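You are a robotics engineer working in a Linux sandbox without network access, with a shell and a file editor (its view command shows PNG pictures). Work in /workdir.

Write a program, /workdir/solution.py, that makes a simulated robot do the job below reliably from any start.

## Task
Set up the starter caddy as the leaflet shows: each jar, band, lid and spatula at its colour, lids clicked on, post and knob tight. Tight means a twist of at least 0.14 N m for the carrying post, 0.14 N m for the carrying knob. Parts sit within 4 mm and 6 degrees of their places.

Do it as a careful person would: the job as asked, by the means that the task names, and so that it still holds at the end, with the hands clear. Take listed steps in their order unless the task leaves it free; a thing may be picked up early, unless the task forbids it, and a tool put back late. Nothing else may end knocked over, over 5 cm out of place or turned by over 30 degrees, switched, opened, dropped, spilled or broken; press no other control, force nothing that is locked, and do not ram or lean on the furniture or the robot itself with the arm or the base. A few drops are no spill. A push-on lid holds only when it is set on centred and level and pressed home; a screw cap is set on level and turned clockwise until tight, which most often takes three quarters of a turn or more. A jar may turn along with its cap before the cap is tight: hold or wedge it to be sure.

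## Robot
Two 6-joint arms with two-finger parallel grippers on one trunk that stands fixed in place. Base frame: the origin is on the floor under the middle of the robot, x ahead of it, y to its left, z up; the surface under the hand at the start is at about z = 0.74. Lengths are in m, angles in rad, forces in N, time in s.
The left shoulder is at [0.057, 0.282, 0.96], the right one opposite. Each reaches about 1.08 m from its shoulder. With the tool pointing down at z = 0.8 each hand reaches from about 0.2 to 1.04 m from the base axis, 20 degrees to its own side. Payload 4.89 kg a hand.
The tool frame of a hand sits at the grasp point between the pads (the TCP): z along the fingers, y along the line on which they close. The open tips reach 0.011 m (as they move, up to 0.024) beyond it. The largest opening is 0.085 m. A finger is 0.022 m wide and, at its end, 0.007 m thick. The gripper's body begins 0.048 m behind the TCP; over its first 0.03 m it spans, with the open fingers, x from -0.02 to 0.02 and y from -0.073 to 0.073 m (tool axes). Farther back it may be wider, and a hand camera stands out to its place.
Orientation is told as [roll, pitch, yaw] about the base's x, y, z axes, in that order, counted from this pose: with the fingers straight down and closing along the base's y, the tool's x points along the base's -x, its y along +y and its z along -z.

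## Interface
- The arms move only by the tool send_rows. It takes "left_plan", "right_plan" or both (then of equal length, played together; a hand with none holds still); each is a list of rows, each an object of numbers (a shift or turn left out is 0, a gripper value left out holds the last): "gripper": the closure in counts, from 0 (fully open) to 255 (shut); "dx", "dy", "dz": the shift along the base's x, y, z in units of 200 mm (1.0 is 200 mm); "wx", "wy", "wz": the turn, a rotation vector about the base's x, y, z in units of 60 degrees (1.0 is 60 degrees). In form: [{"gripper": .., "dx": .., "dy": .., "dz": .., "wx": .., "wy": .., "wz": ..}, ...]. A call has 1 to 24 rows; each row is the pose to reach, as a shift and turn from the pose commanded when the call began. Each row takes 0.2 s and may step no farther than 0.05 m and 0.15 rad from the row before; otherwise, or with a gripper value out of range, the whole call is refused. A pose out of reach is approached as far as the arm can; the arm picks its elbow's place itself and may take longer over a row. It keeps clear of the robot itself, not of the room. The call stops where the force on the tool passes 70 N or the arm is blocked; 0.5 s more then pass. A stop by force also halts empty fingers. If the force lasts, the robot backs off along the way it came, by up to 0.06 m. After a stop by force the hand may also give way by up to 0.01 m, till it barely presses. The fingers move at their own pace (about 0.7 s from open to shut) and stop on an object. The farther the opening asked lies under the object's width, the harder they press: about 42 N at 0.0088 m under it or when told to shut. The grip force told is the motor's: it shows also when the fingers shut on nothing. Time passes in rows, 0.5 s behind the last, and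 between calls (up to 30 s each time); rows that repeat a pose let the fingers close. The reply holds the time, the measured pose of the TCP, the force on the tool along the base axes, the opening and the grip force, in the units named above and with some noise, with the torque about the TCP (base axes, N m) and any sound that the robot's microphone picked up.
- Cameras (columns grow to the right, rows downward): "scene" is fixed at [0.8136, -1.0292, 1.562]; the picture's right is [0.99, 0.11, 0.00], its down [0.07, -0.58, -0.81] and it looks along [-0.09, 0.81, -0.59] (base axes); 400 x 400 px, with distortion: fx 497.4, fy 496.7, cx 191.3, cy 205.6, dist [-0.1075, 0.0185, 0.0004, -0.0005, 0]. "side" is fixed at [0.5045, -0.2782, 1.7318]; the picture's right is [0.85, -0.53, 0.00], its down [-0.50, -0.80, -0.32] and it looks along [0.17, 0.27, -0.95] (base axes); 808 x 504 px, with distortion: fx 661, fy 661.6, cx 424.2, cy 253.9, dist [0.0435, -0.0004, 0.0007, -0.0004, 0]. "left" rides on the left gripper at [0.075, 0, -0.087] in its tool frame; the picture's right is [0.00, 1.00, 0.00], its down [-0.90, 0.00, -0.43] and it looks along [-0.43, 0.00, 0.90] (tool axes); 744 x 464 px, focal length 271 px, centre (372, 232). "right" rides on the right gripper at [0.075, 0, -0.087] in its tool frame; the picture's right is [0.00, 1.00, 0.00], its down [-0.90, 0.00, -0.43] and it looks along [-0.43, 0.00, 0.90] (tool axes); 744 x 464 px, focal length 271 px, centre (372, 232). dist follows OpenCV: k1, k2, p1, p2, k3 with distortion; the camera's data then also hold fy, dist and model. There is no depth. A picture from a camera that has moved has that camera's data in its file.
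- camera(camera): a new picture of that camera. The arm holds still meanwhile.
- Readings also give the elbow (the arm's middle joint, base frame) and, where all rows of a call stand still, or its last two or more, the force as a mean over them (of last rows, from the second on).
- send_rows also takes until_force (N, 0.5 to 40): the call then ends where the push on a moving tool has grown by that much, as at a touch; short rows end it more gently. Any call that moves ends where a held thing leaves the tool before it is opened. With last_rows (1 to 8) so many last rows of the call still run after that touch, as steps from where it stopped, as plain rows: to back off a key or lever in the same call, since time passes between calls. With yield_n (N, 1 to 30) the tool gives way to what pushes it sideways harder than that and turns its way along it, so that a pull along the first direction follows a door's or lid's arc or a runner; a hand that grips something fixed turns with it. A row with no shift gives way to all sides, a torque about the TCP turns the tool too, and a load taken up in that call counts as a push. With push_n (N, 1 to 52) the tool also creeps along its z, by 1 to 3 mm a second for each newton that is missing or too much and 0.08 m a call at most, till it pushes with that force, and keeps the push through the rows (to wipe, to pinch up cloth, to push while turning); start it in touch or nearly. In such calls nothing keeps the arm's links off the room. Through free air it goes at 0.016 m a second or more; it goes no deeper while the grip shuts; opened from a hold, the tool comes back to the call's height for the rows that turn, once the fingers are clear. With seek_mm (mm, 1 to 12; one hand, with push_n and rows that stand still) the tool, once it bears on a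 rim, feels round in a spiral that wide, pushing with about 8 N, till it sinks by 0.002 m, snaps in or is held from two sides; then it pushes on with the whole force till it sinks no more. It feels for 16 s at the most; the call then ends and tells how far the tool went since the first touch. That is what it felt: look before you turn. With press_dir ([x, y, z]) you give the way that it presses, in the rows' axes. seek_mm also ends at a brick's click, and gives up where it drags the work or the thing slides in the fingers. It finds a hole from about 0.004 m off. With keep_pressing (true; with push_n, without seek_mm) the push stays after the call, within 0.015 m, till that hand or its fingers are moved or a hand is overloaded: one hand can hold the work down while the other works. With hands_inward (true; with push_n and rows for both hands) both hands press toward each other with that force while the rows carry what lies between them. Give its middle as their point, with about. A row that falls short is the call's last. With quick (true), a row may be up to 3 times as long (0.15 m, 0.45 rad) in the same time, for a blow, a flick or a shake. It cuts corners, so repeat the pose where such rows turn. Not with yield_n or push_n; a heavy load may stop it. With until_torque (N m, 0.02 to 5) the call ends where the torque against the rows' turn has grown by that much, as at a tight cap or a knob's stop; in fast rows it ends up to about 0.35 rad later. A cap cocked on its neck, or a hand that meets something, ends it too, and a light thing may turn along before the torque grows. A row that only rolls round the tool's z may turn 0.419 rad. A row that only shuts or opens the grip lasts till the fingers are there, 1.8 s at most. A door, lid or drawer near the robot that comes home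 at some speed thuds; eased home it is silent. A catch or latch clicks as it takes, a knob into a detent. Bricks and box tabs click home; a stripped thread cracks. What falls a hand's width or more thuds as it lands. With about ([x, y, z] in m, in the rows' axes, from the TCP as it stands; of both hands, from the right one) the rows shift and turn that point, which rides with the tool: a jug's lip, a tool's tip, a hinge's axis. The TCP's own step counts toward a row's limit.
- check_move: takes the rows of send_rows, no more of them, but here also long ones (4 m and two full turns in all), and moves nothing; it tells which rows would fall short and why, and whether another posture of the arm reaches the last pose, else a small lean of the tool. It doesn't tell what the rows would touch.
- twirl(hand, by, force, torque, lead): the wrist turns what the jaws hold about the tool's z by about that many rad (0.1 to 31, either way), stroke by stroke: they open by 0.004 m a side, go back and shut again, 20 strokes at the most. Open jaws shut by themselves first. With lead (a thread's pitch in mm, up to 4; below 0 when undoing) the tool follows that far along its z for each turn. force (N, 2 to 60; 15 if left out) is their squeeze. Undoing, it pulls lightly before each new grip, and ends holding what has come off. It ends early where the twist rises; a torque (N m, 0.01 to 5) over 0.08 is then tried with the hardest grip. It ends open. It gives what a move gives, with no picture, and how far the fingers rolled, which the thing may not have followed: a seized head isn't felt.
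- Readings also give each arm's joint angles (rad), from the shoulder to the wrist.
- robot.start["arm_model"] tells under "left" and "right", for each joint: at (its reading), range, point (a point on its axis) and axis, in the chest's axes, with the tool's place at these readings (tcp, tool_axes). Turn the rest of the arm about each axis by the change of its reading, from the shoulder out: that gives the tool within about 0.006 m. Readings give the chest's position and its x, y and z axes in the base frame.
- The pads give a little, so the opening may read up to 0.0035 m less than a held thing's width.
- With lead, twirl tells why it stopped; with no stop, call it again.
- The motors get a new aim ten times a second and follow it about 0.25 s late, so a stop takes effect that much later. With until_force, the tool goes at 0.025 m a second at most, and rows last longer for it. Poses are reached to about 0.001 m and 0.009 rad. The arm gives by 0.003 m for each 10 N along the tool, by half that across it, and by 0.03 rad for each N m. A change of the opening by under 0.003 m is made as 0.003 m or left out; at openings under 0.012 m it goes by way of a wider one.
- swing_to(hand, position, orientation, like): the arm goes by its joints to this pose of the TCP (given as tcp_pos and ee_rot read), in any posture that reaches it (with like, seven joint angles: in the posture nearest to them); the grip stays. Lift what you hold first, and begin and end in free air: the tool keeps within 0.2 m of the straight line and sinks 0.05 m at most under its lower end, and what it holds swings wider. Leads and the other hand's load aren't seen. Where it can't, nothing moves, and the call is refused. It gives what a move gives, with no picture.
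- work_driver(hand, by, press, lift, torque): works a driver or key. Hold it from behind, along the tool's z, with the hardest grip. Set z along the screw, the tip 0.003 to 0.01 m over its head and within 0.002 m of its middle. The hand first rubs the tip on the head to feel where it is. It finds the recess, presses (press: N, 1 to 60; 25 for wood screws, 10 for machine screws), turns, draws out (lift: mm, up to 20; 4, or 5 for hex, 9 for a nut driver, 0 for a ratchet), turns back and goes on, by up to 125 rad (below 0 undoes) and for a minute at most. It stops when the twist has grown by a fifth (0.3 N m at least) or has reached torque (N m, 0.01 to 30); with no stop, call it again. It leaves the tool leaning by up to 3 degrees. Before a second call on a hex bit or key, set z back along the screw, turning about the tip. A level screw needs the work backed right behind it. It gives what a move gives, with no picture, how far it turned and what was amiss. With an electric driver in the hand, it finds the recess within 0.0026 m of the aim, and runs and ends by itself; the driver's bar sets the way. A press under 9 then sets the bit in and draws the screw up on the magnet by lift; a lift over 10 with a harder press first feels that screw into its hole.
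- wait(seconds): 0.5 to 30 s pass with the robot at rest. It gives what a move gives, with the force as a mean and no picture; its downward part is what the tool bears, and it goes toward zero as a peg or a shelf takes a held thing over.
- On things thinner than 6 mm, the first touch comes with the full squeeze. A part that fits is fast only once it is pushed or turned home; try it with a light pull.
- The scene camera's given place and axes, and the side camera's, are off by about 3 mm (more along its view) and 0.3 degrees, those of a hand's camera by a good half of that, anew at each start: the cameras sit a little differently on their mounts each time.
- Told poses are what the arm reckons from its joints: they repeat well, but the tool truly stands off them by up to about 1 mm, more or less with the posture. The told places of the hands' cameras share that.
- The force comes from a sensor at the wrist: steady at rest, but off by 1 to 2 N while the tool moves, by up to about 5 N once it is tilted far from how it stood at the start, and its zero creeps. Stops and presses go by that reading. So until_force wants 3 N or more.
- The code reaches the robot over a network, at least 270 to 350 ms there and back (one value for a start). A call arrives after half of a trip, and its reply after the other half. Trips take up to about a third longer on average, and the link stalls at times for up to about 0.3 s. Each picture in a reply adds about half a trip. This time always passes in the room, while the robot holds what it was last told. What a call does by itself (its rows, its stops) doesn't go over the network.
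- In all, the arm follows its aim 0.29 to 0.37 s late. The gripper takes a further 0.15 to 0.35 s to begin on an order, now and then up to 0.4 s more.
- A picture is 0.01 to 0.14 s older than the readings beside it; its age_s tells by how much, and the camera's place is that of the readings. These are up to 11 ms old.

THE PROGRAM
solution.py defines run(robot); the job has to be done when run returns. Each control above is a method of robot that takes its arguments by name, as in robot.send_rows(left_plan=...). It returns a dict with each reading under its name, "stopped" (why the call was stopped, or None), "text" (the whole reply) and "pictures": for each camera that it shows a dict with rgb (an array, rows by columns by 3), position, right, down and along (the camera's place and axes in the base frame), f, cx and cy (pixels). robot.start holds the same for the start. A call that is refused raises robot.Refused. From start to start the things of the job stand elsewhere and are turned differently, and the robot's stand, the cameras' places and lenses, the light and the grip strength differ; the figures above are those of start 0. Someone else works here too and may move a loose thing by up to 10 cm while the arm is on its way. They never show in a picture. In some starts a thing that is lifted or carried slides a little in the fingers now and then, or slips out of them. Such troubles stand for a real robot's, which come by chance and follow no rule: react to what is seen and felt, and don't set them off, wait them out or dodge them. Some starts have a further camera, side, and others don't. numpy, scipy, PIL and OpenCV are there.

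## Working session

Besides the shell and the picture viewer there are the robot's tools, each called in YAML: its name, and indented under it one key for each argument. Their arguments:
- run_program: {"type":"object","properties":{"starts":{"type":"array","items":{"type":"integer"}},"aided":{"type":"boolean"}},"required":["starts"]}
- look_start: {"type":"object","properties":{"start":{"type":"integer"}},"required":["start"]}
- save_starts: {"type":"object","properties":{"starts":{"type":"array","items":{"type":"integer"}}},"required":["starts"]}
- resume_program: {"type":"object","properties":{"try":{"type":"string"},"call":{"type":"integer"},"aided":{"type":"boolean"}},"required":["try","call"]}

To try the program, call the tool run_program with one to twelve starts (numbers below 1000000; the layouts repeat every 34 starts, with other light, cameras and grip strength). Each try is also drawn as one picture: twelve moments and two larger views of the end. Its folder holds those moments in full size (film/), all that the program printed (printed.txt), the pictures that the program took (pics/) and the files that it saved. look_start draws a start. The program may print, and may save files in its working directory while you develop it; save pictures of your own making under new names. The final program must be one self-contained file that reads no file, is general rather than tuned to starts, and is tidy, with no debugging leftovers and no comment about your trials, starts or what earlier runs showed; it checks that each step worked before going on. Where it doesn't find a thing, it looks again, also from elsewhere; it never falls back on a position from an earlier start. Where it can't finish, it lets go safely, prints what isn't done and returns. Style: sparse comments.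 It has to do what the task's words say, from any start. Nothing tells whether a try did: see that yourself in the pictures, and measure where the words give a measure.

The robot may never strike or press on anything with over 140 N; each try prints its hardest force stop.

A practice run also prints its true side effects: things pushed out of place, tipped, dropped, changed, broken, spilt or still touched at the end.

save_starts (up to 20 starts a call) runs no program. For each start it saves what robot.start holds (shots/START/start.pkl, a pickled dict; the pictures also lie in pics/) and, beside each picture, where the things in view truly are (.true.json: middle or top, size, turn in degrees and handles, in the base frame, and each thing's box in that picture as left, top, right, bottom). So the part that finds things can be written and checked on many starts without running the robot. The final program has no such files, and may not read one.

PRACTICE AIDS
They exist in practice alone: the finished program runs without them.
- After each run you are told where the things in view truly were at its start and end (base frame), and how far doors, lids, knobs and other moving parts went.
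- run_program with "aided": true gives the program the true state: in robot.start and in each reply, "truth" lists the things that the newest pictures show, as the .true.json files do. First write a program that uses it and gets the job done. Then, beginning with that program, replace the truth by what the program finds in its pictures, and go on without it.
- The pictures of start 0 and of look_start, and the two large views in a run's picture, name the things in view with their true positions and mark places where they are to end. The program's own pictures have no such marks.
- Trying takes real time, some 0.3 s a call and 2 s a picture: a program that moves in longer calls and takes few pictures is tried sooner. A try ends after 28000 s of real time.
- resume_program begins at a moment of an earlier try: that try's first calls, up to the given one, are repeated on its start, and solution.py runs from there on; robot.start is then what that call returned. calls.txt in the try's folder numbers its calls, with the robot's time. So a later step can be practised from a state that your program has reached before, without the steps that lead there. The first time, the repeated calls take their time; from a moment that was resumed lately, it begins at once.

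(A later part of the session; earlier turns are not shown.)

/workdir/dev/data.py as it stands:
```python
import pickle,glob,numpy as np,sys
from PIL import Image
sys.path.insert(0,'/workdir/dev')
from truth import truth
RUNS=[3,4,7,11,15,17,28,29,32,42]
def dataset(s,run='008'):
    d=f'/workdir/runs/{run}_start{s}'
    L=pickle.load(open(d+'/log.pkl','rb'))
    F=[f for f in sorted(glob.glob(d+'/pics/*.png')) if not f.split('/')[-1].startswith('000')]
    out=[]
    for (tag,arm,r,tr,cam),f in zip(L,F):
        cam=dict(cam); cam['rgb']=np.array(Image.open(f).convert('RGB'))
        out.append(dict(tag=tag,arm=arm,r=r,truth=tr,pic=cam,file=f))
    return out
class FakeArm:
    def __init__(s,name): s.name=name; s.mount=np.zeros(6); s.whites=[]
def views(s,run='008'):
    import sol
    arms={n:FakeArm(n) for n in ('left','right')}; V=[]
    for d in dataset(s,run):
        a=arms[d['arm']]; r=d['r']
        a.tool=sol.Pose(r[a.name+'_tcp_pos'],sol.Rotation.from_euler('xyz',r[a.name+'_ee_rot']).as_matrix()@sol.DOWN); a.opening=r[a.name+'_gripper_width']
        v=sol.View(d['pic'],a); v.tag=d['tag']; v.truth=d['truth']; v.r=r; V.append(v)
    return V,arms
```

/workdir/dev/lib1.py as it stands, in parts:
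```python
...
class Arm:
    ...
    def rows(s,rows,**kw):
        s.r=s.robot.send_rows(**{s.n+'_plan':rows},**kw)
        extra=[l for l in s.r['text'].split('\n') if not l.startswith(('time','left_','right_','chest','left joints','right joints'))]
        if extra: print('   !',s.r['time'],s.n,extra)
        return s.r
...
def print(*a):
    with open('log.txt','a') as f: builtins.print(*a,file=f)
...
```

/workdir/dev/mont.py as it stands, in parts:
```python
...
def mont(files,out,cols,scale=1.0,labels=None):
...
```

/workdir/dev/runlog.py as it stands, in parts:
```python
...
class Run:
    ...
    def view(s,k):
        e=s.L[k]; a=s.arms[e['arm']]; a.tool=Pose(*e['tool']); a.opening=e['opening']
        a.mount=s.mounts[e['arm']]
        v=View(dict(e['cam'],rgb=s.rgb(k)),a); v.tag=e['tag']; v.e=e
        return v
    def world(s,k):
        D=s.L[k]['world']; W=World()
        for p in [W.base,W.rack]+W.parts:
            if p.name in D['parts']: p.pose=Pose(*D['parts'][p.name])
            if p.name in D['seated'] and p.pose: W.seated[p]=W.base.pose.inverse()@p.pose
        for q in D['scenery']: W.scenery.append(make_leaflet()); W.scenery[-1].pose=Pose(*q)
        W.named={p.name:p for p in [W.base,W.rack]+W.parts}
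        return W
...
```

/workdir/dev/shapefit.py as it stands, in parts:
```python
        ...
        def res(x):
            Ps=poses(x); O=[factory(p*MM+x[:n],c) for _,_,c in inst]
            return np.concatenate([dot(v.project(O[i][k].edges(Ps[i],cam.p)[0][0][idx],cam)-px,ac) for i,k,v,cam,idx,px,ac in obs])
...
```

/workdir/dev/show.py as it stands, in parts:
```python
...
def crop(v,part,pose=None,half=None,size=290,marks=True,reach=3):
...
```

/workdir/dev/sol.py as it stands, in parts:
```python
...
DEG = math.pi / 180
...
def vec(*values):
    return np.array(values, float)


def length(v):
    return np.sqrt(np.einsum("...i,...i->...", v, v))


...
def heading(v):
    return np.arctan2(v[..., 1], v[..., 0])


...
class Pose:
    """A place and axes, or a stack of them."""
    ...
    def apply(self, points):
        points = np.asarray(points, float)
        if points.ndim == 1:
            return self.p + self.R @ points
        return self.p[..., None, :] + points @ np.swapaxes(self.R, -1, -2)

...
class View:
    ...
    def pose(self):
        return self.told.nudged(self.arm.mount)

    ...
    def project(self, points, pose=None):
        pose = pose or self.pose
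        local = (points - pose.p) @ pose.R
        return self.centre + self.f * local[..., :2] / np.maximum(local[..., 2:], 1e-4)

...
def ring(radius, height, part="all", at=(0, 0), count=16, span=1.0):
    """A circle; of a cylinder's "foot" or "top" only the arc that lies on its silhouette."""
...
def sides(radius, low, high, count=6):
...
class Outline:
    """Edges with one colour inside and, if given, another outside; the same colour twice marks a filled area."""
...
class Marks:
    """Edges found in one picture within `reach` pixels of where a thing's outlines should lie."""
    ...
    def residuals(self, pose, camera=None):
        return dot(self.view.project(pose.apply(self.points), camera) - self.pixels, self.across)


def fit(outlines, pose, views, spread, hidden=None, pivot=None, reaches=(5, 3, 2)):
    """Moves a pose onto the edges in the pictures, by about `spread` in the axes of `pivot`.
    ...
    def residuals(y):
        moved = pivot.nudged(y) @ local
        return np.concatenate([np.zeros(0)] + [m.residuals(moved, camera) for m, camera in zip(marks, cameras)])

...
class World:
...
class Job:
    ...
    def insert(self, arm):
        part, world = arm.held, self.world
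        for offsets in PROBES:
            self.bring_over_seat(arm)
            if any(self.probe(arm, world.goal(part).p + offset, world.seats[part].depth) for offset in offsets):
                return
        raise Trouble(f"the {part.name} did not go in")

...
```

View /tmp/a.png

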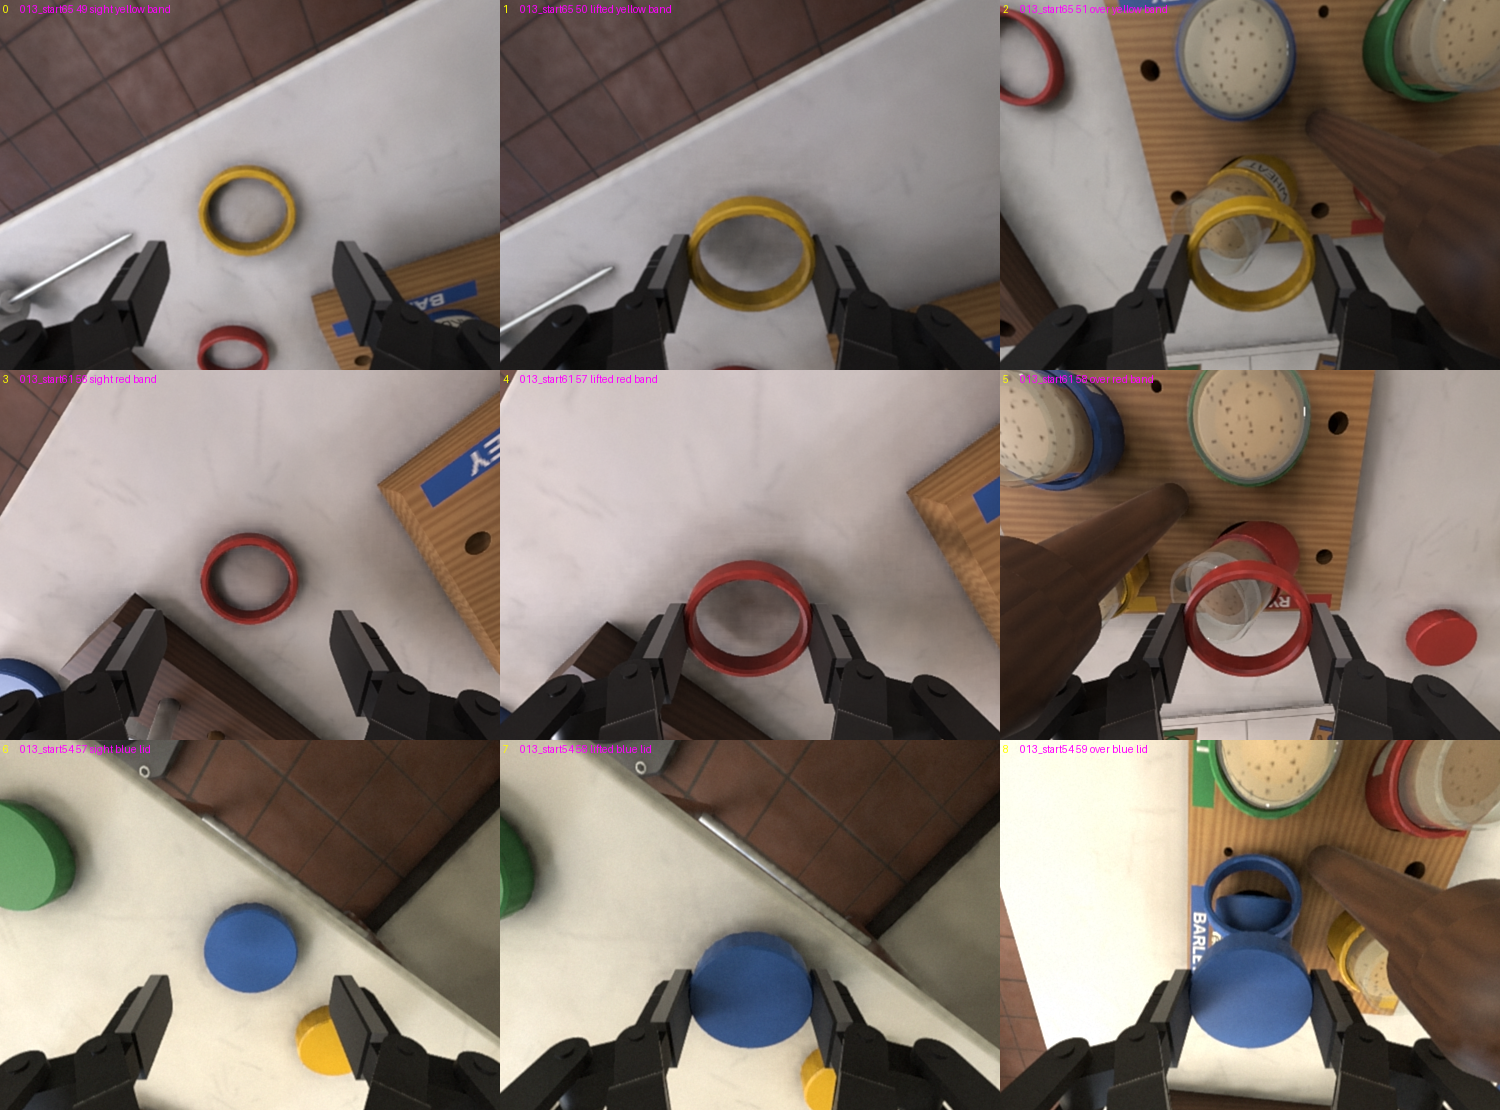

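```bash
cd /workdir && cat > dev/holdstat.py <<'E'
import sys,glob;sys.path.insert(0,'/workdir/dev')
from runlog import *
NAMES={'jar':'starter jar','band':'level band','spatula':'jar spatula','lid':'jar lid','pen':'marker pen','thermometer':'long thermometer','post':'post','knob':'knob'}
def true_of(e,part,pose):
    c=pose.apply(part.height/2*Z)
    T=[t for t in e['truth'] or [] if NAMES[part.kind] in t['name'] and length(np.array(t['centre'])-c)<0.03]
    return min(T,key=lambda t:length(np.array(t['centre'])-c)) if T else None
def cases(pat):
    for d in sorted(glob.glob('/workdir/runs/'+pat)):
        r=Run(d.split('/')[-1]); first={}
        for k,e in enumerate(r.L):
            if e['held'] and e['tag'].startswith(('lifted','over')):
                if e['tag'].startswith('lifted'): first[e['held']]=Pose(*e['in_hand'])
                yield r,k,e,first[e['held']]
if __name__=='__main__':
    W=World(); N={p.name:p for p in W.parts}; n=0; miss=0; rows=[]
    for r,k,e,ih in cases(sys.argv[1]):
        part=N[e['held']]; tool=Pose(*e['tool']); pose=tool@ih; t=true_of(e,part,pose)
        if not t: miss+=1; continue
        n+=1; d=(np.array(t['centre'])-pose.apply(part.height/2*Z))@tool.R*1e3; tilt=math.degrees(math.acos(min(1,pose.R[2,2])))
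        rows.append((part.kind,*d,t['tilt']-tilt))
        if length(d)>2.2 or abs(t['tilt']-tilt)>1.6: print(r.d[-7:],k,e['tag'],np.round(d,1),'tilt',t['tilt'],round(tilt,1),'lean',round(math.degrees(math.acos(-tool.R[2,2]))))
    print(n,miss)
    for kind in NAMES:
        a=np.array([x[1:] for x in rows if x[0]==kind])
        if len(a): print(kind,len(a),np.round(np.median(a,0),1),np.round(np.median(np.abs(a-np.median(a,0)),0)*1.5,1))
E
python dev/holdstat.py '01[23]_*' | awk '!seen[$1 $3 $4 $5]++ || /^[a-z]+ [0-9]+ \[/'
```

```text
start12 39 over red jar [-0.5  0.2  3. ] tilt 0 0.1 lean 0
start12 50 lifted yellow band [ 1.7 -1.1 -0.9] tilt 0 0.3 lean 0
start12 54 lifted red band [ 2.  -1.1 -0.9] tilt 0 0.1 lean 0
start12 77 lifted blue spatula [-0.1  2.  -0.6] tilt 2 0.1 lean 0
start12 78 over blue spatula [ 0.6  2.9 -0.7] tilt 2 0.1 lean 0
start12 85 over green spatula [ 1.7 -1.2 -1.1] tilt 0 0.0 lean 15
start12 91 lifted yellow spatula [-0.4  2.  -0.4] tilt 2 0.2 lean 0
start12 92 over yellow spatula [ 0.6  2.5 -0.4] tilt 2 0.1 lean 0
start12 98 lifted red spatula [-0.4  1.6 -0.2] tilt 2 0.2 lean 0
start12 99 over red spatula [-0.4  2.9 -0.4] tilt 2 0.5 lean 0
_start2 26 over blue jar [-2.3  1.   0.2] tilt 1 1.4 lean 1
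_start2 37 lifted red jar [-2.2  0.4  0. ] tilt 0 0.1 lean 8
_start2 38 over red jar [-2.5  0.9 -0.2] tilt 0 0.1 lean 8
_start2 78 lifted blue spatula [-3.9  0.3 -0.1] tilt 1 0.0 lean 0
_start2 79 over blue spatula [-3.7 -0.2 -0.6] tilt 1 0.2 lean 0
_start2 100 over red spatula [ 1.8  1.  -0. ] tilt 3 0.2 lean 0
_start6 26 over blue jar [ 1.6 -0.1  4.8] tilt 0 0.1 lean 15
_start6 38 over red jar [-0.4  0.1  6.6] tilt 0 0.3 lean 0
start35 25 lifted blue jar [-2.2  0.2 -0.7] tilt 0 0.0 lean 0
start35 108 over thermometer [-1.3 -0.7 -1.6] tilt 5 4.3 lean 35
start37 25 lifted blue jar [-1.3 -1.7  0.7] tilt 0 0.1 lean 15
start38 26 over blue jar [0.1 0.5 7.3] tilt 0 0.2 lean 15
start38 76 over blue spatula [-0.4  0.8  2.9] tilt 0 0.2 lean 8
start38 85 lifted yellow spatula [-2.   0.6  1. ] tilt 0 0.4 lean 22
start38 86 over yellow spatula [-2.   1.2  0.3] tilt 1 0.1 lean 22
start38 100 lifted thermometer [ 3.9 -0.4  1.1] tilt 81 80.6 lean 29
start38 101 over thermometer [2.8 0.5 0.2] tilt 0 0.2 lean 53
start38 102 over thermometer [2.5 0.5 0.4] tilt 0 0.2 lean 53
start43 74 lifted blue spatula [ 3.7 -0.2 -0.1] tilt 1 0.4 lean 0
start43 75 over blue spatula [ 3.4 -0.7  0.2] tilt 1 0.1 lean 0
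start48 25 lifted blue jar [-3.3  0.4  0.3] tilt 0 0.3 lean 0
start48 26 over blue jar [-2.2  0.6  0.1] tilt 2 2.2 lean 2
start48 34 lifted yellow jar [-2.9  0.3  0.1] tilt 0 0.1 lean 0
start48 35 over yellow jar [-2.2  1.2 -0.1] tilt 2 1.9 lean 2
start48 39 lifted red jar [-2.4 -0.8  0.7] tilt 0 0.1 lean 0
start48 40 over red jar [-2.2 -0.7  0.1] tilt 1 1.4 lean 1
start54 25 lifted blue jar [-2.2  0.4 -0.3] tilt 0 0.1 lean 0
start56 30 over green jar [ 1.7  1.4 -0.4] tilt 0 0.2 lean 15
start56 78 over blue spatula [-1.9  1.7  0. ] tilt 0 0.6 lean 1
start56 104 lifted thermometer [ 1.4  1.  -1.9] tilt 81 80.5 lean 36
start58 37 lifted red jar [-2.3 -0.9  0.1] tilt 0 0.2 lean 0
start58 38 over red jar [-2.6 -0.6 -0.3] tilt 0 0.4 lean 0
start58 42 over blue band [ 1.5 -1.7 -0.5] tilt 0 0.6 lean 0
start58 81 lifted green spatula [ 1.1  2.  -0.2] tilt 0 0.5 lean 0
start58 101 lifted thermometer [ 2.8 -1.   0.9] tilt 81 80.3 lean 34
start61 35 over yellow jar [-2.6 -0.1  0.2] tilt 0 0.4 lean 0
start65 26 over blue jar [-2.4  0.1 -0.1] tilt 2 2.4 lean 2
start68 46 over green band [ 2.5 -0.1  0.2] tilt 0 0.3 lean 0
368 129
jar 127 [-0.7  0.1  0.  -0.1] [1.1 0.5 0.4 0.1]
band 115 [ 0.1 -0.1  0.1 -0.2] [1.2 0.7 0.4 0.1]
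spatula 78 [ 0.3  0.7 -0.2 -0.1] [1.5 1.1 0.4 0.3]
lid 20 [-0.7 -0.2 -0.2 -0.2] [0.8 0.5 0.3 0.2]
pen 14 [ 0.5  0.3 -0.1 -0.2] [0.7 0.3 0.2 0.2]
thermometer 14 [ 0.1 -0.7 -0.7  0.4] [2.  0.5 1.3 0.5]
```

```bash
cd /workdir && cat > /tmp/t6.py <<'E'
import sys;sys.path.insert(0,'/workdir/dev')
from holdstat import *
ims=[]
for name,ks,col in (('013_start65',(32,33,34),'yellow'),('013_start48',(24,25,26),'blue'),('013_start61',(37,38,39),'red'),('013_start56',(28,29,30),'green')):
    r=Run(name)
    for k in ks:
        W=r.world(k); part=W.jars[col]; v=r.view(k); t=true_of(v.e,part,part.pose)
        pose=Pose(np.array(t['centre'])-0.039*Z)
        im=crop(v,part,pose,half=95,size=400,marks=True); ImageDraw.Draw(im).text((20,3),f"{name} {k} {v.tag} {t['tilt']}",fill=(255,0,255)); ims.append(im)
mont(ims,'/tmp/a.png',3)
E
python /tmp/t6.py
```

```text
(no output)
```

View /tmp/a.png

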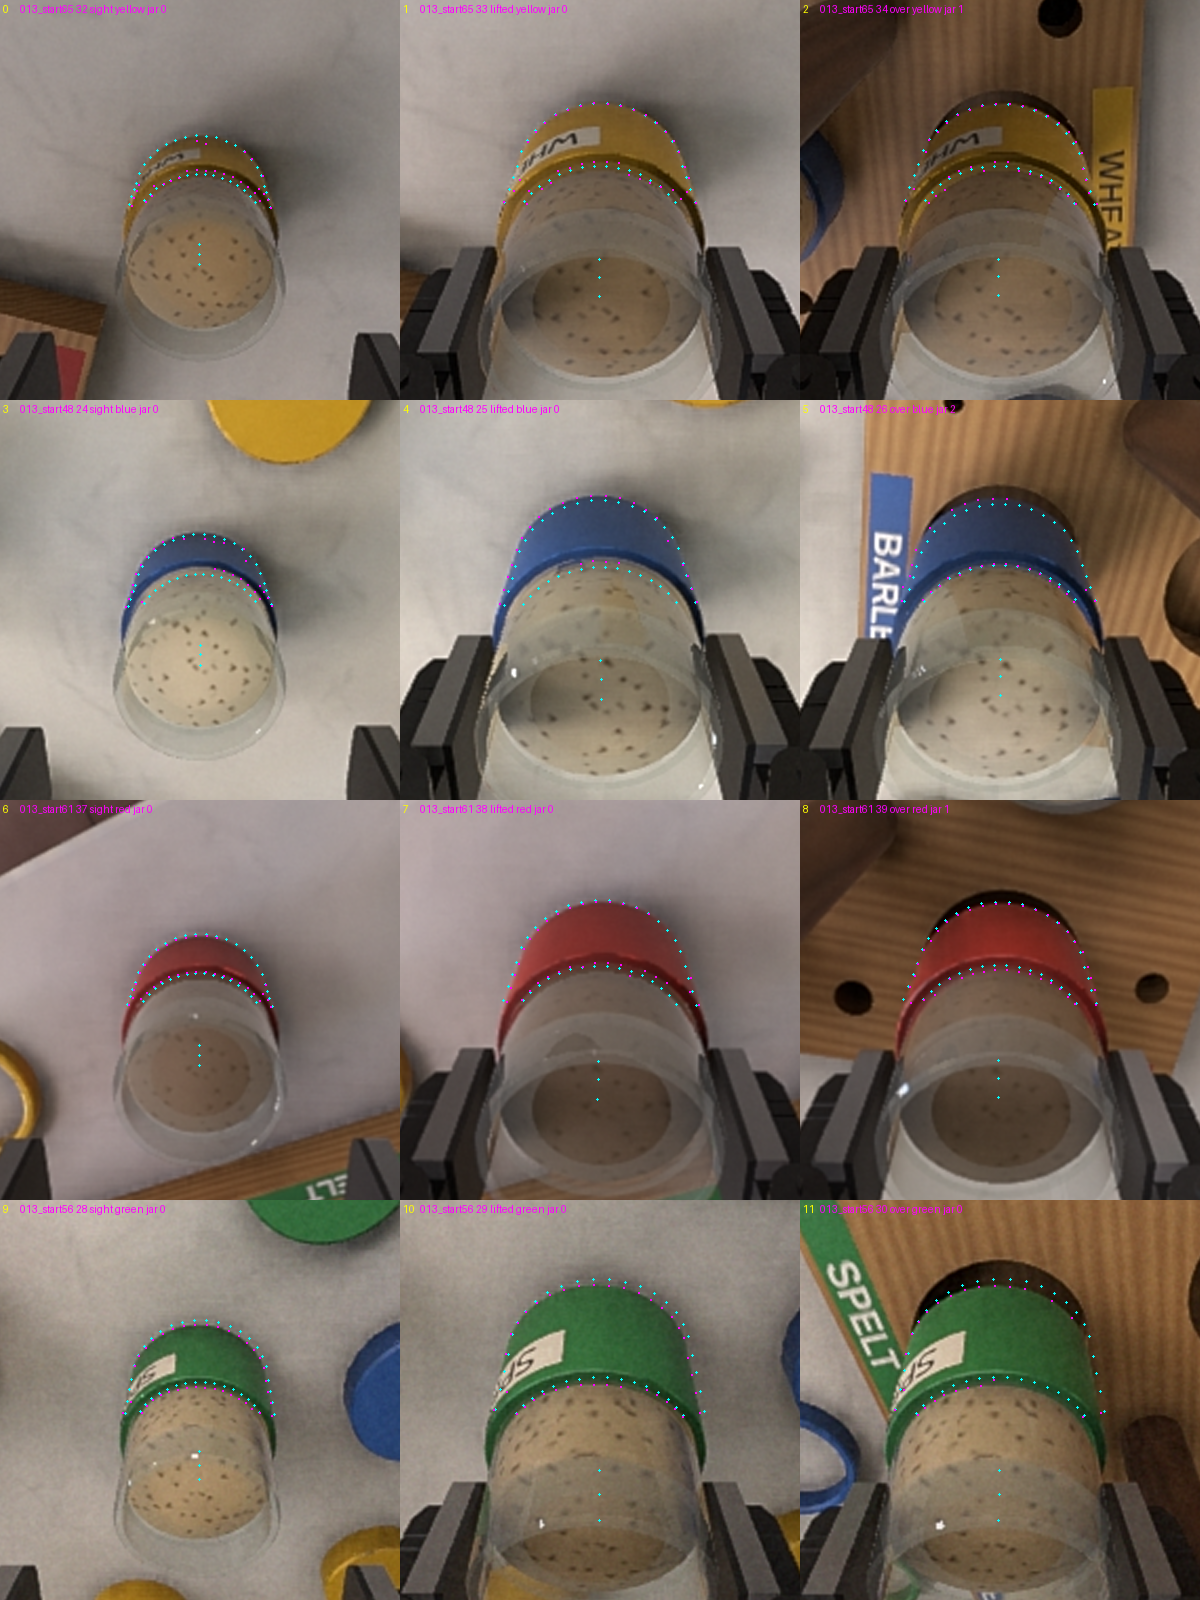

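```bash
cd /workdir && cat dev/shapefit.py | head -50; cat > /tmp/t7.py <<'E'
import sys;sys.path.insert(0,'/workdir/dev')
from holdstat import *
import collections
out=collections.defaultdict(list); ims=[]
for d in sorted(glob.glob('/workdir/runs/013_*')):
    r=Run(d.split('/')[-1])
    for k,e in enumerate(r.L):
        if e['tag'].endswith('jar') and e['tag'].startswith(('sight','lifted')):
            W=r.world(k); part=W.named[e['tag'].split(' ',1)[1]]; v=r.view(k); t=true_of(e,part,part.pose)
            if not t or t['tilt']>0: continue
            pose=Pose(np.array(t['centre'])-0.039*Z)
            if e['held']: pose.p[2]=part.pose.p[2]
            sil=[Outline([ring(0.0264,0.0012,'foot'),sides(0.0262,0.004,0.038,6)],part.colour)]
            p2,q=fit(sil,pose,[v],vec(.003,.003,0,0,0,0))
            m=Marks(sil,p2,v,3); res=m.residuals(p2); side=m.points[:,2]>0.003
            mi=Marks(part.outlines[1:2],p2,v,5); ri=mi.residuals(p2)
            lean=round(math.degrees(math.acos(-v.tool.R[2,2])))
            out[e['tag'].split()[0],lean>4].append((*((p2.p-pose.p)@v.tool.R*1e3)[:2],q,np.median(res[side]) if side.any() else 0,np.median(res[~side]),np.median(ri) if len(ri) else 0,len(ri)))
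            if e['held'] and lean<4 and len(ims)<12:
                c=v.project(p2.apply(0.04*Z)+0.025*v.tool.R[:,0]); x,y=int(c[0]),int(c[1])
                ims.append(Image.fromarray(v.rgb).crop((x-70,y-45,x+70,y+45)).resize((490,315),Image.BICUBIC))
for k,a in out.items(): a=np.array(a); print(k,len(a),np.round(np.median(a,0),2),np.round(a.std(0),2))
mont(ims,'/tmp/a.png',3)
E
python /tmp/t7.py
```

```text
import sys;sys.path.insert(0,'/workdir/dev')
from sol import *
def shapefit(factory,p0,inst,spread=ON_TABLE,reaches=(6,4,3,2,2),sp=3.0):
    """inst: list of [pose, views, colour]; params in mm"""
    p=np.array(p0,float); free=np.flatnonzero(spread)
    for reach in reaches:
        obs=[]
        for i,(pose,vs,c) in enumerate(inst):
            for k,o in enumerate(factory(p*MM,c)):
                for v in vs:
                    m=Marks([o],pose,v,reach)
                    if len(m.points):
                        P=o.edges(pose,v.pose.p)[0][0]
                        idx=length(pose.apply(m.points)[:,None]-P).argmin(1)
                        obs.append((i,k,v,v.pose,idx,m.pixels,m.across))
        n=len(p)
        def poses(x):
            out=[]
            for i,(pose,_,_) in enumerate(inst):
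                six=np.zeros(6); six[free]=x[n+i*len(free):n+(i+1)*len(free)]; out.append(pose.nudged(six))
            return out
        def res(x):
            Ps=poses(x); O=[factory(p*MM+x[:n],c) for _,_,c in inst]
            return np.concatenate([dot(v.project(O[i][k].edges(Ps[i],cam.p)[0][0][idx],cam)-px,ac) for i,k,v,cam,idx,px,ac in obs])
        x=adjust(res,np.concatenate([np.full(n,sp*MM)]+[spread[free]]*len(inst)),np.zeros(n+len(free)*len(inst)),reach/3,2)
        r=res(x)
        for it,q in zip(inst,poses(x)): it[0]=q
        p=p+x[:n]*1e3
    print(np.round(p,2).tolist(),'n',len(r),'med|r|',round(np.median(np.abs(r)),2))
    return p
('sight', False) 26 [ 0.11 -0.55  0.61  0.43  0.03 -2.   16.  ] [0.71 0.69 0.14 0.36 0.47 0.82 0.72]
('lifted', False) 26 [ 0.24 -0.33  0.79 -0.17  0.04 -2.2  16.  ] [0.71 0.7  0.08 0.19 0.06 1.18 1.08]
('sight', True) 20 [ 2.1e-01  0.0e+00  8.2e-01  0.0e+00  1.0e-02 -5.3e-01  1.6e+01] [0.83 0.62 0.16 0.39 0.04 0.79 0.71]
('lifted', True) 20 [ 0.2   0.06  0.88 -0.26  0.04 -0.17 16.  ] [0.87 0.73 0.1  0.16 0.05 1.11 0.57]
```

View /tmp/a.png

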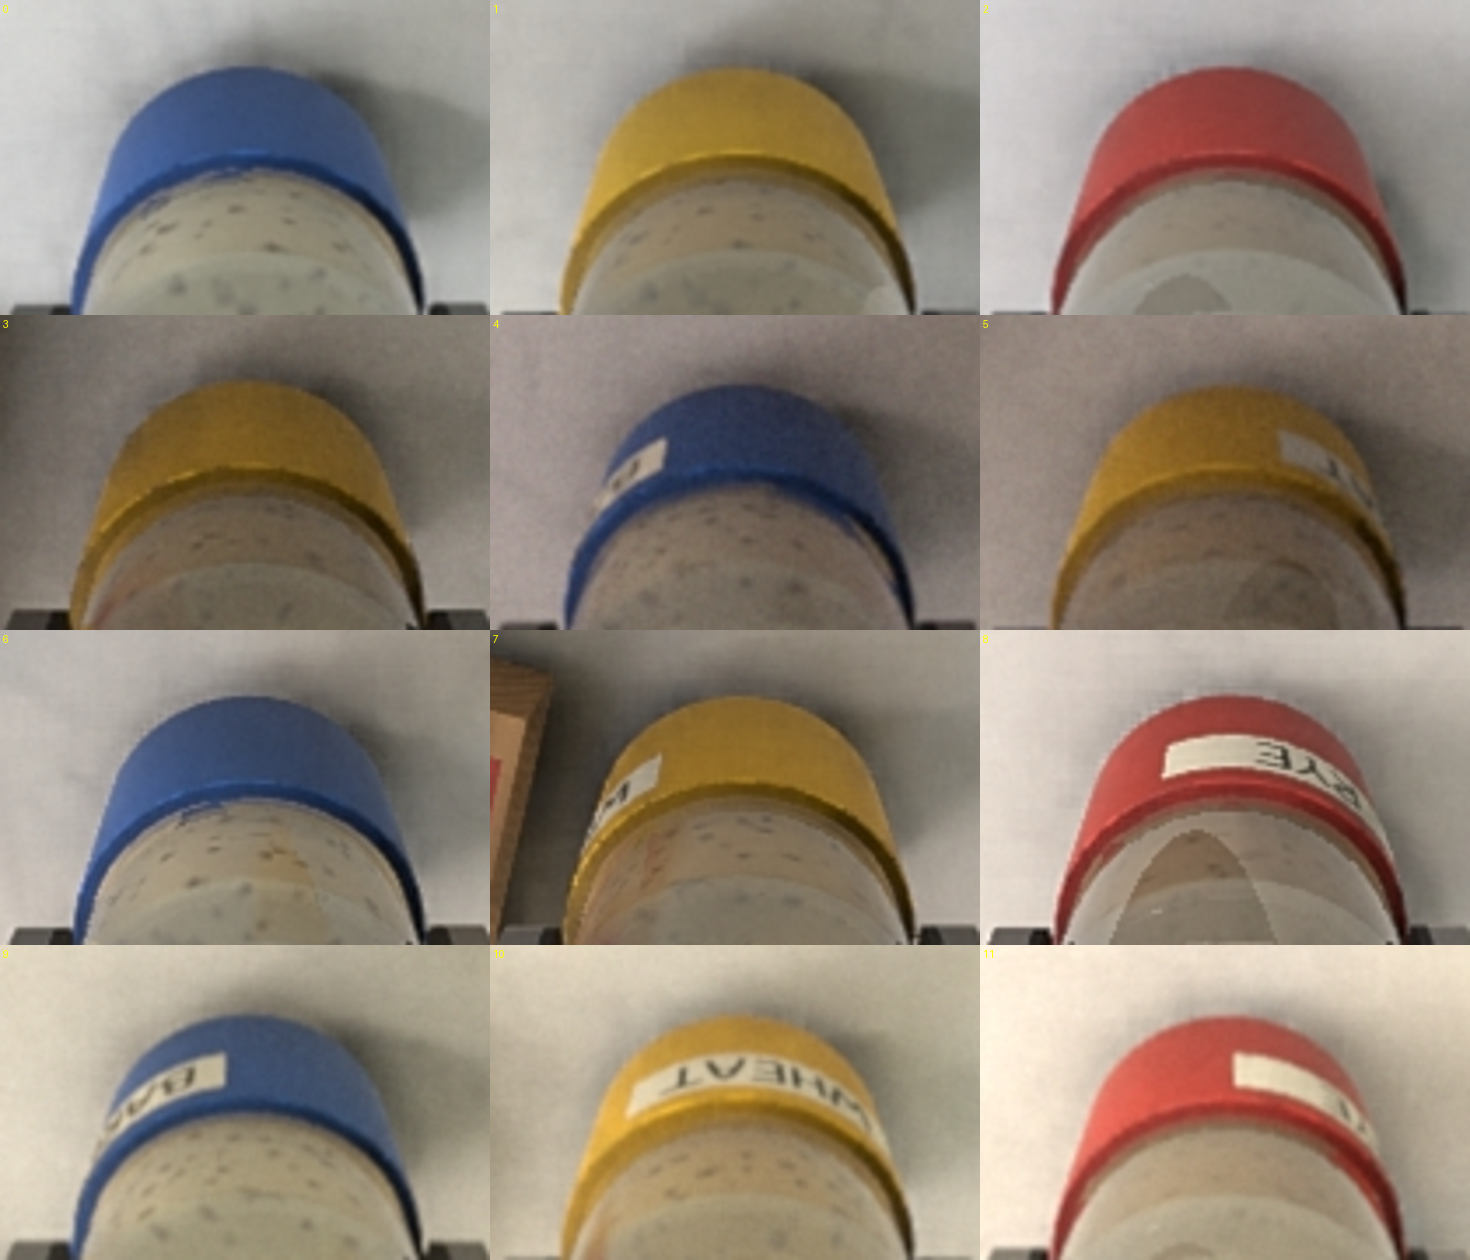

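```bash
cd /workdir && cat > /tmp/t8.py <<'E'
import sys;sys.path.insert(0,'/workdir/dev')
from holdstat import *
ims=[]
for name,ks,nm in (('013_start43',(72,73,74,75),'blue spatula'),('013_start38',(83,84,85,86),'yellow spatula'),('013_start35',(100,101,102,103),'thermometer'),('013_start56',(102,103,104,105),'thermometer')):
    r=Run(name)
    for k in ks:
        W=r.world(k); part=W.named[nm]; v=r.view(k)
        im=crop(v,part,part.pose,half=85,size=375,marks=True); ImageDraw.Draw(im).text((20,3),f"{name} {k} {v.tag}",fill=(255,0,255)); ims.append(im)
mont(ims,'/tmp/a.png',4)
E
python /tmp/t8.py; for s in 38 56 58; do awk '/^yellow spatula/{p=1} /^red spatula/{p=0} /^thermometer/{p=1} p' runs/013_start$s/log.txt | grep -v base| cut -c1-130; done
```

```text
yellow spatula t 1113 right lean 22 w 21.0 39.0 cost 1.6
  sight 83 0.94 0.84 [-1.9, -0.3, 0.0] tilt [-0.2, 3.9]
  gripped 21.8 39.3 [-0.2, -0.2, 0.2]
  hold 85 0.86 [-1.6, -0.2, 0.1] | slid 0.89 0.39 [23.4, 0.1, -20.0] 14.3 
  hold 86 0.83 [-0.1, -0.0, 0.1] | slid 0.89 0.36 [18.2, 0.0, -14.8] 11.9 
  probe [0.1, 0.5] 4 True height 0.2 of 22.0 [0.7, 0.4] [0.8, 2.2, 2.9]
  done 87 0.69 [-0.7, -0.4, 1.3] [-6.4, -2.8]
thermometer t 1234 right lean 53 w 36.0 54.0 cost 2.9
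  sight 98 0.72 0.77 [-0.1, -2.5, -0.1] tilt [242.6, -956.4]
  gripped 35.2 32.5 [-0.1, 0.1, -0.1]
  hold 100 0.6 [1.2, 0.0, 0.3] | slid 0.8 0.52 [-4.9, -0.1, 9.7] -2.3 
  hold 101 0.88 [-0.1, -1.1, 0.1] | slid 0.34 0.48 [-24.7, -0.6, 17.9] -17.5 
  hold 102 0.87 [0.1, -0.4, -0.1] | slid 0.43 0.85 [-1.0, -0.4, 0.9] -0.8 
  probe [0.4, 0.1] 4 True height 0.8 of 22.0 [0.2, 0.3] [2.1, 1.4, 3.7]
  done 103 0.46 [-0.2, -0.5, 1.3] [-1.9, -5.1]
cpu 29
yellow spatula t 1177 right lean 0 w 6.0 24.0 cost 0.4
  sight 85 0.92 0.93 [2.6, -0.9, 0.0] tilt [0.2, -0.8]
  gripped 6.0 38.2 [-0.0, -0.0, -0.0]
  hold 87 0.97 [-0.7, 0.4, 0.0] | slid 0.8 0.8 [0.8, 0.5, 9.3] -1.5 
  hold 88 0.87 [0.0, 0.3, -0.0] | slid 0.8 0.79 [1.6, 0.3, 9.2] -0.2 
  probe [0.2, -0.3] 4 True height -0.1 of 22.0 [0.2, 0.2] [0.3, -1.1, 0.9]
  done 89 0.78 [-1.1, -0.1, -0.1] [5.4, -11.5]
thermometer t 1330 right lean -46 w 36.0 54.0 cost 0.3
  sight 102 0.7 0.7 [2.3, -0.9, -0.8] tilt [-982.5, -84.6]
  gripped 35.2 32.5 [-0.7, 0.5, 0.2]
  hold 104 0.37 [-0.9, 0.6, -0.2] | slid 0.47 0.25 [29.4, -0.2, 8.2] 17.6 
  hold 105 0.41 [0.1, 0.5, 0.2] | slid 0.59 0.24 [22.7, -0.4, 20.6] 16.8 
  probe [0.2, 0.4] 4 True height -2.2 of 22.0 [-0.2, 0.8] [1.6, 0.3, 0.1]
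  done 106 0.4 [-0.6, -1.2, 0.2] [14.0, 6.1]
cpu 29
yellow spatula t 1211 left lean 15 w 6.0 24.0 cost 0.9
  sight 84 0.91 0.81 [-0.7, 0.1, 0.0] tilt [3.3, 2.5]
  gripped 6.0 41.0 [0.3, -0.1, -0.1]
  hold 86 0.97 [0.9, -0.9, -0.0] | slid 0.85 0.62 [18.9, -0.7, 3.7] 8.3 
  hold 87 0.9 [-1.5, -0.2, 0.0] | slid 0.82 0.95 [-4.4, -0.2, 8.4] -4.6 
  probe [0.3, -0.0] 4 True height 0.5 of 22.0 [0.5, -0.5] [0.0, 0.2, 1.1]
  done 88 0.9 [0.0, 0.2, 0.1] [-3.0, 2.2]
thermometer t 1370 left lean 46 w 36.0 54.0 cost 0.2
  sight 99 0.87 0.9 [-0.7, -2.0, -1.1] tilt [193.7, -966.6]
  gripped 36.0 36.5 [-0.3, -0.4, 0.7]
  hold 101 0.87 [1.3, -0.5, 0.0] | slid 0.81 0.7 [10.3, -0.5, -7.0] 8.1 
  hold 102 0.85 [-0.1, -0.0, 0.2] | slid 0.49 0.49 [-28.5, -0.4, 7.3] -13.1 
  probe [-0.4, -0.2] 4 True height 0.4 of 22.0 [0.0, -0.0] [-2.5, 1.7, 1.1]
  done 103 0.34 [-0.4, -0.5, 0.2] [-3.6, 5.0]
cpu 29
```

View /tmp/a.png

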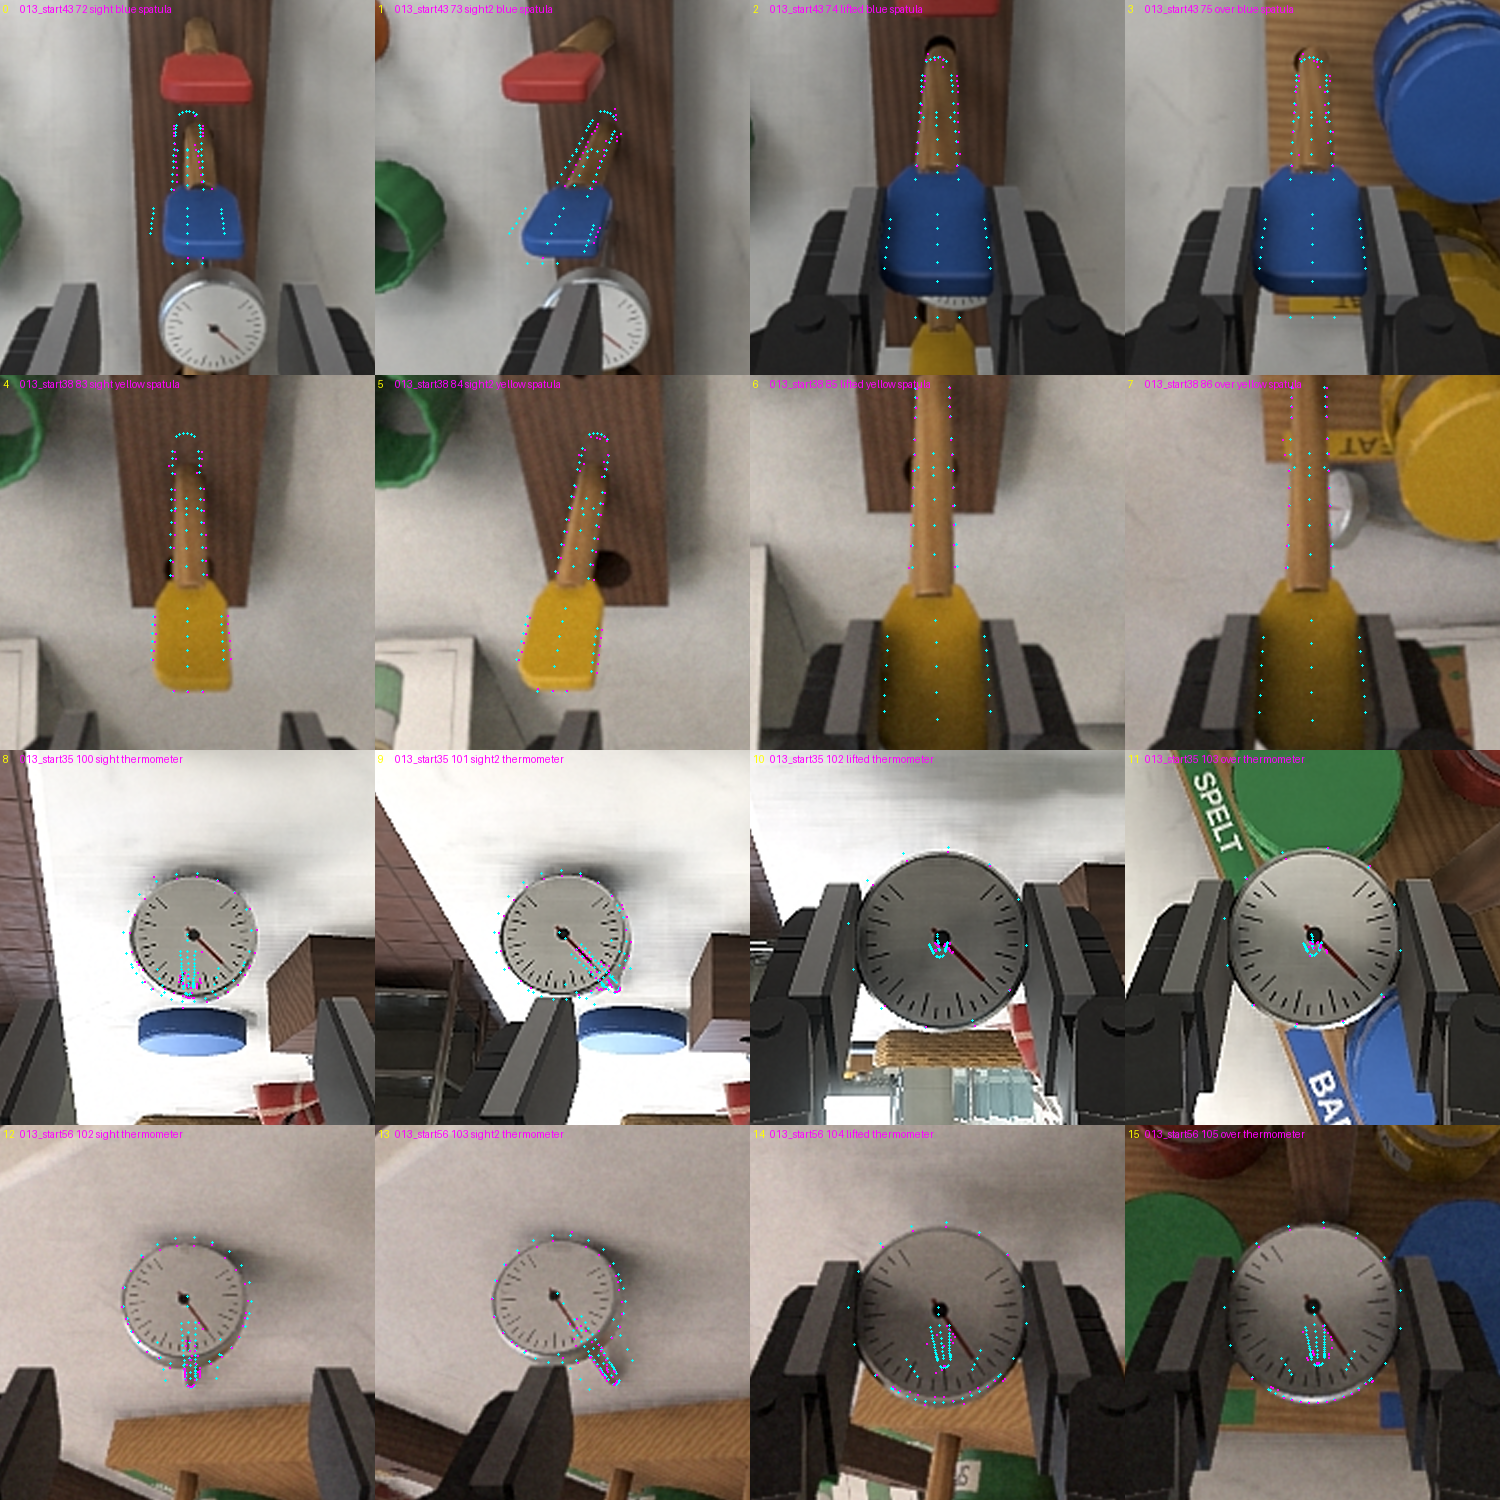

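```bash
cd /workdir && python - <<'E'
import glob,re,ast
for f in sorted(glob.glob('runs/013_*/log.txt')):
    cur=''
    for l in open(f):
        if re.match(r'[a-z]',l): cur=l.split(' t ')[0]
        m=re.match(r'  base (\S+) (\[.*?\]) (\S+)',l)
        if m and (max(map(abs,ast.literal_eval(m[2])))>2.2 or abs(float(m[3]))>1.5 or float(m[1])<.75): print(f[9:16],cur,l.strip())
        m=re.match(r'  sight \d+ (\S+) (\S+) (\[.*?\])',l)
        if m and (max(map(abs,ast.literal_eval(m[3])))>4.5 or float(m[2])<.45): print(f[9:16],cur,l.strip()[:50])
E
cat > /tmp/t9.py <<'E'
import sys;sys.path.insert(0,'/workdir/dev')
from holdstat import *
W=World(); N={p.name:p for p in W.parts}; o=[]
for r,k,e,ih in cases('01[23]_*'):
    part=N[e['held']]
    if part.kind!='spatula' or e['tag'][0]!='o': continue
    pose=Pose(*e['tool'])@ih; t=true_of(e,part,pose)
    if t: o.append((round(e['opening']*1e3),round((t['yaw']-heading(pose.R[:,0])/DEG+90)%180-90)))
print(sorted(o))
E
python /tmp/t9.py; grep -A22 "^post" runs/013_start38/log.txt | cut -c1-200
```

```text
start35 yellow jar sight 33 0.68 0.4 [-0.6, -0.0, 0.0] tilt [0.0, 0.0
start35 red jar sight 37 0.66 0.42 [-0.3, -0.2, 0.0] tilt [0.0, 0.
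start38 knob base 0.85 [-0.2, -0.8] -2.8
start38 yellow jar sight 33 0.56 0.42 [-1.2, 2.3, 0.0] tilt [0.0, 0.0
start38 red jar sight 37 0.46 0.4 [-0.6, 1.5, 0.0] tilt [0.0, 0.0]
start38 thermometer base 0.73 [-8.5, -3.2] -3.8
start43 knob base 0.86 [-0.0, -0.5] -3.8
start43 red jar sight 36 0.5 0.32 [-0.8, 0.9, 0.0] tilt [0.0, 0.0]
start43 blue spatula sight 72 0.94 0.43 [1.2, 2.9, 0.0] tilt [1.3, -1.4
start48 post base 0.9 [-2.7, 0.8] 0.1
start48 knob base 0.87 [-0.2, -0.4] -2.1
start48 blue lid base 0.98 [2.4, 0.1] -0.1
start48 yellow lid base 0.92 [-2.3, 0.3] 0.1
start54 yellow jar sight 33 0.54 0.4 [0.2, -0.8, 0.0] tilt [0.0, 0.0]
start56 knob base 0.93 [-0.2, 0.0] -1.9
start56 red lid base 0.88 [-2.3, -0.0] -0.0
start58 yellow jar sight 32 0.49 0.25 [-1.1, -0.2, 0.0] tilt [0.0, 0.
start58 red jar sight 36 0.55 0.42 [-1.5, 0.4, 0.0] tilt [0.0, 0.0
start58 thermometer base 0.88 [-2.8, -0.0] 0.0
start61 knob base 0.86 [-0.7, -0.2] -3.9
start61 green jar sight 28 0.84 0.9 [66.2, 12.9, 0.0] tilt [0.0, 0.0
start61 red jar base 0.74 [0.0, -0.1] 0.1
start65 blue band sight 40 0.87 0.97 [14.1, 53.0, 0.0] tilt [0.0, 0.
start66 green jar sight 28 0.83 0.65 [-47.5, 35.0, 0.0] tilt [0.0, 0
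start68 red lid base 0.83 [-2.7, -0.5] -0.2
[(6, 0), (6, 0), (6, 0), (22, -1), (22, -1), (22, -1), (22, -1), (22, -1), (22, -1), (22, 0), (22, 0), (22, 0), (22, 0), (22, 0), (22, 0), (22, 0), (22, 0), (22, 0), (22, 0), (22, 0), (22, 0), (22, 0), (22, 0), (22, 0), (22, 0), (22, 0), (22, 0), (22, 0), (22, 0), (22, 0), (22, 0), (22, 0), (22, 0), (22, 0), (22, 0), (22, 0), (22, 0), (22, 0), (22, 1), (22, 1), (22, 1), (22, 1), (22, 1), (22, 1)]
post t 75 right lean 29 w 22.0 40.0 cost 2.4
  sight 14 0.66 0.77 [-2.2, -0.4, 0.0] tilt [-1.4, 1.1]
  gripped 21.5 31.6 [0.2, -0.3, 0.4]
  hold 16 0.47 [0.4, -0.9, -0.0] | slid 0.65 0.16 [-24.1, -0.1, 8.0] -15.2 
  hold 17 0.82 [-0.8, 0.0, -0.0] | slid 0.79 0.8 [-1.1, 0.1, 3.8] -0.6 
  base 0.93 [-0.1, -0.1] 0.0
  probe [-0.5, -0.2] 4 True height 0.3 of 9.0 [0.5, 0.3] [1.1, 0.9, 2.1]
  base 0.9 [-0.1, -0.2] -0.1
  twirl 198 [661.4, 9.7, 884.0] ['fingers rolled: 17.244', 'strokes: 7']
  slow 0.5 []
  slow -0.38 ['stopped in row 7 (right hand): the torque grew by the amount asked; the commanded pose is now the measured one']
  twirl 235 [661.3, 9.7, 883.8] ['fingers rolled: 0.0', 'strokes: 2', 'stopped: the twist at the wrist rose to the torque asked for']
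  base 0.9 [0.3, 0.0] -0.0
  done 19 0.85 [0.1, 0.2, 0.4] [-0.6, 0.5]
knob t 237 right lean 0 w 34.0 52.0 cost 0.5
  sight 20 0.79 0.85 [-0.7, -1.8, 0.0] tilt [0.0, 0.0]
  gripped 33.7 32.5 [0.2, -0.0, 0.1]
  hold 21 0.7 [-0.1, -1.1, -0.1] | slid 0.66 0.7 [-0.1, -1.1, -1.6] -5.1 
  hold 22 0.37 [-0.1, -0.1, -0.0] | slid 0.49 0.3 [-1.6, 0.4, 0.7] -5.7 
  base 0.88 [0.2, -0.3] -0.0
  probe [0.2, -0.3] 4 True height 0.0 of 4.7 [-0.4, -0.2] [-0.1, 0.6, 1.1]
  twirl 337 [661.2, 9.2, 926.6] ['fingers rolled: 17.802', 'strokes: 7']
  twirl 405 [661.5, 9.3, 924.6] ['fingers rolled: 15.708', 'strokes: 6']
```

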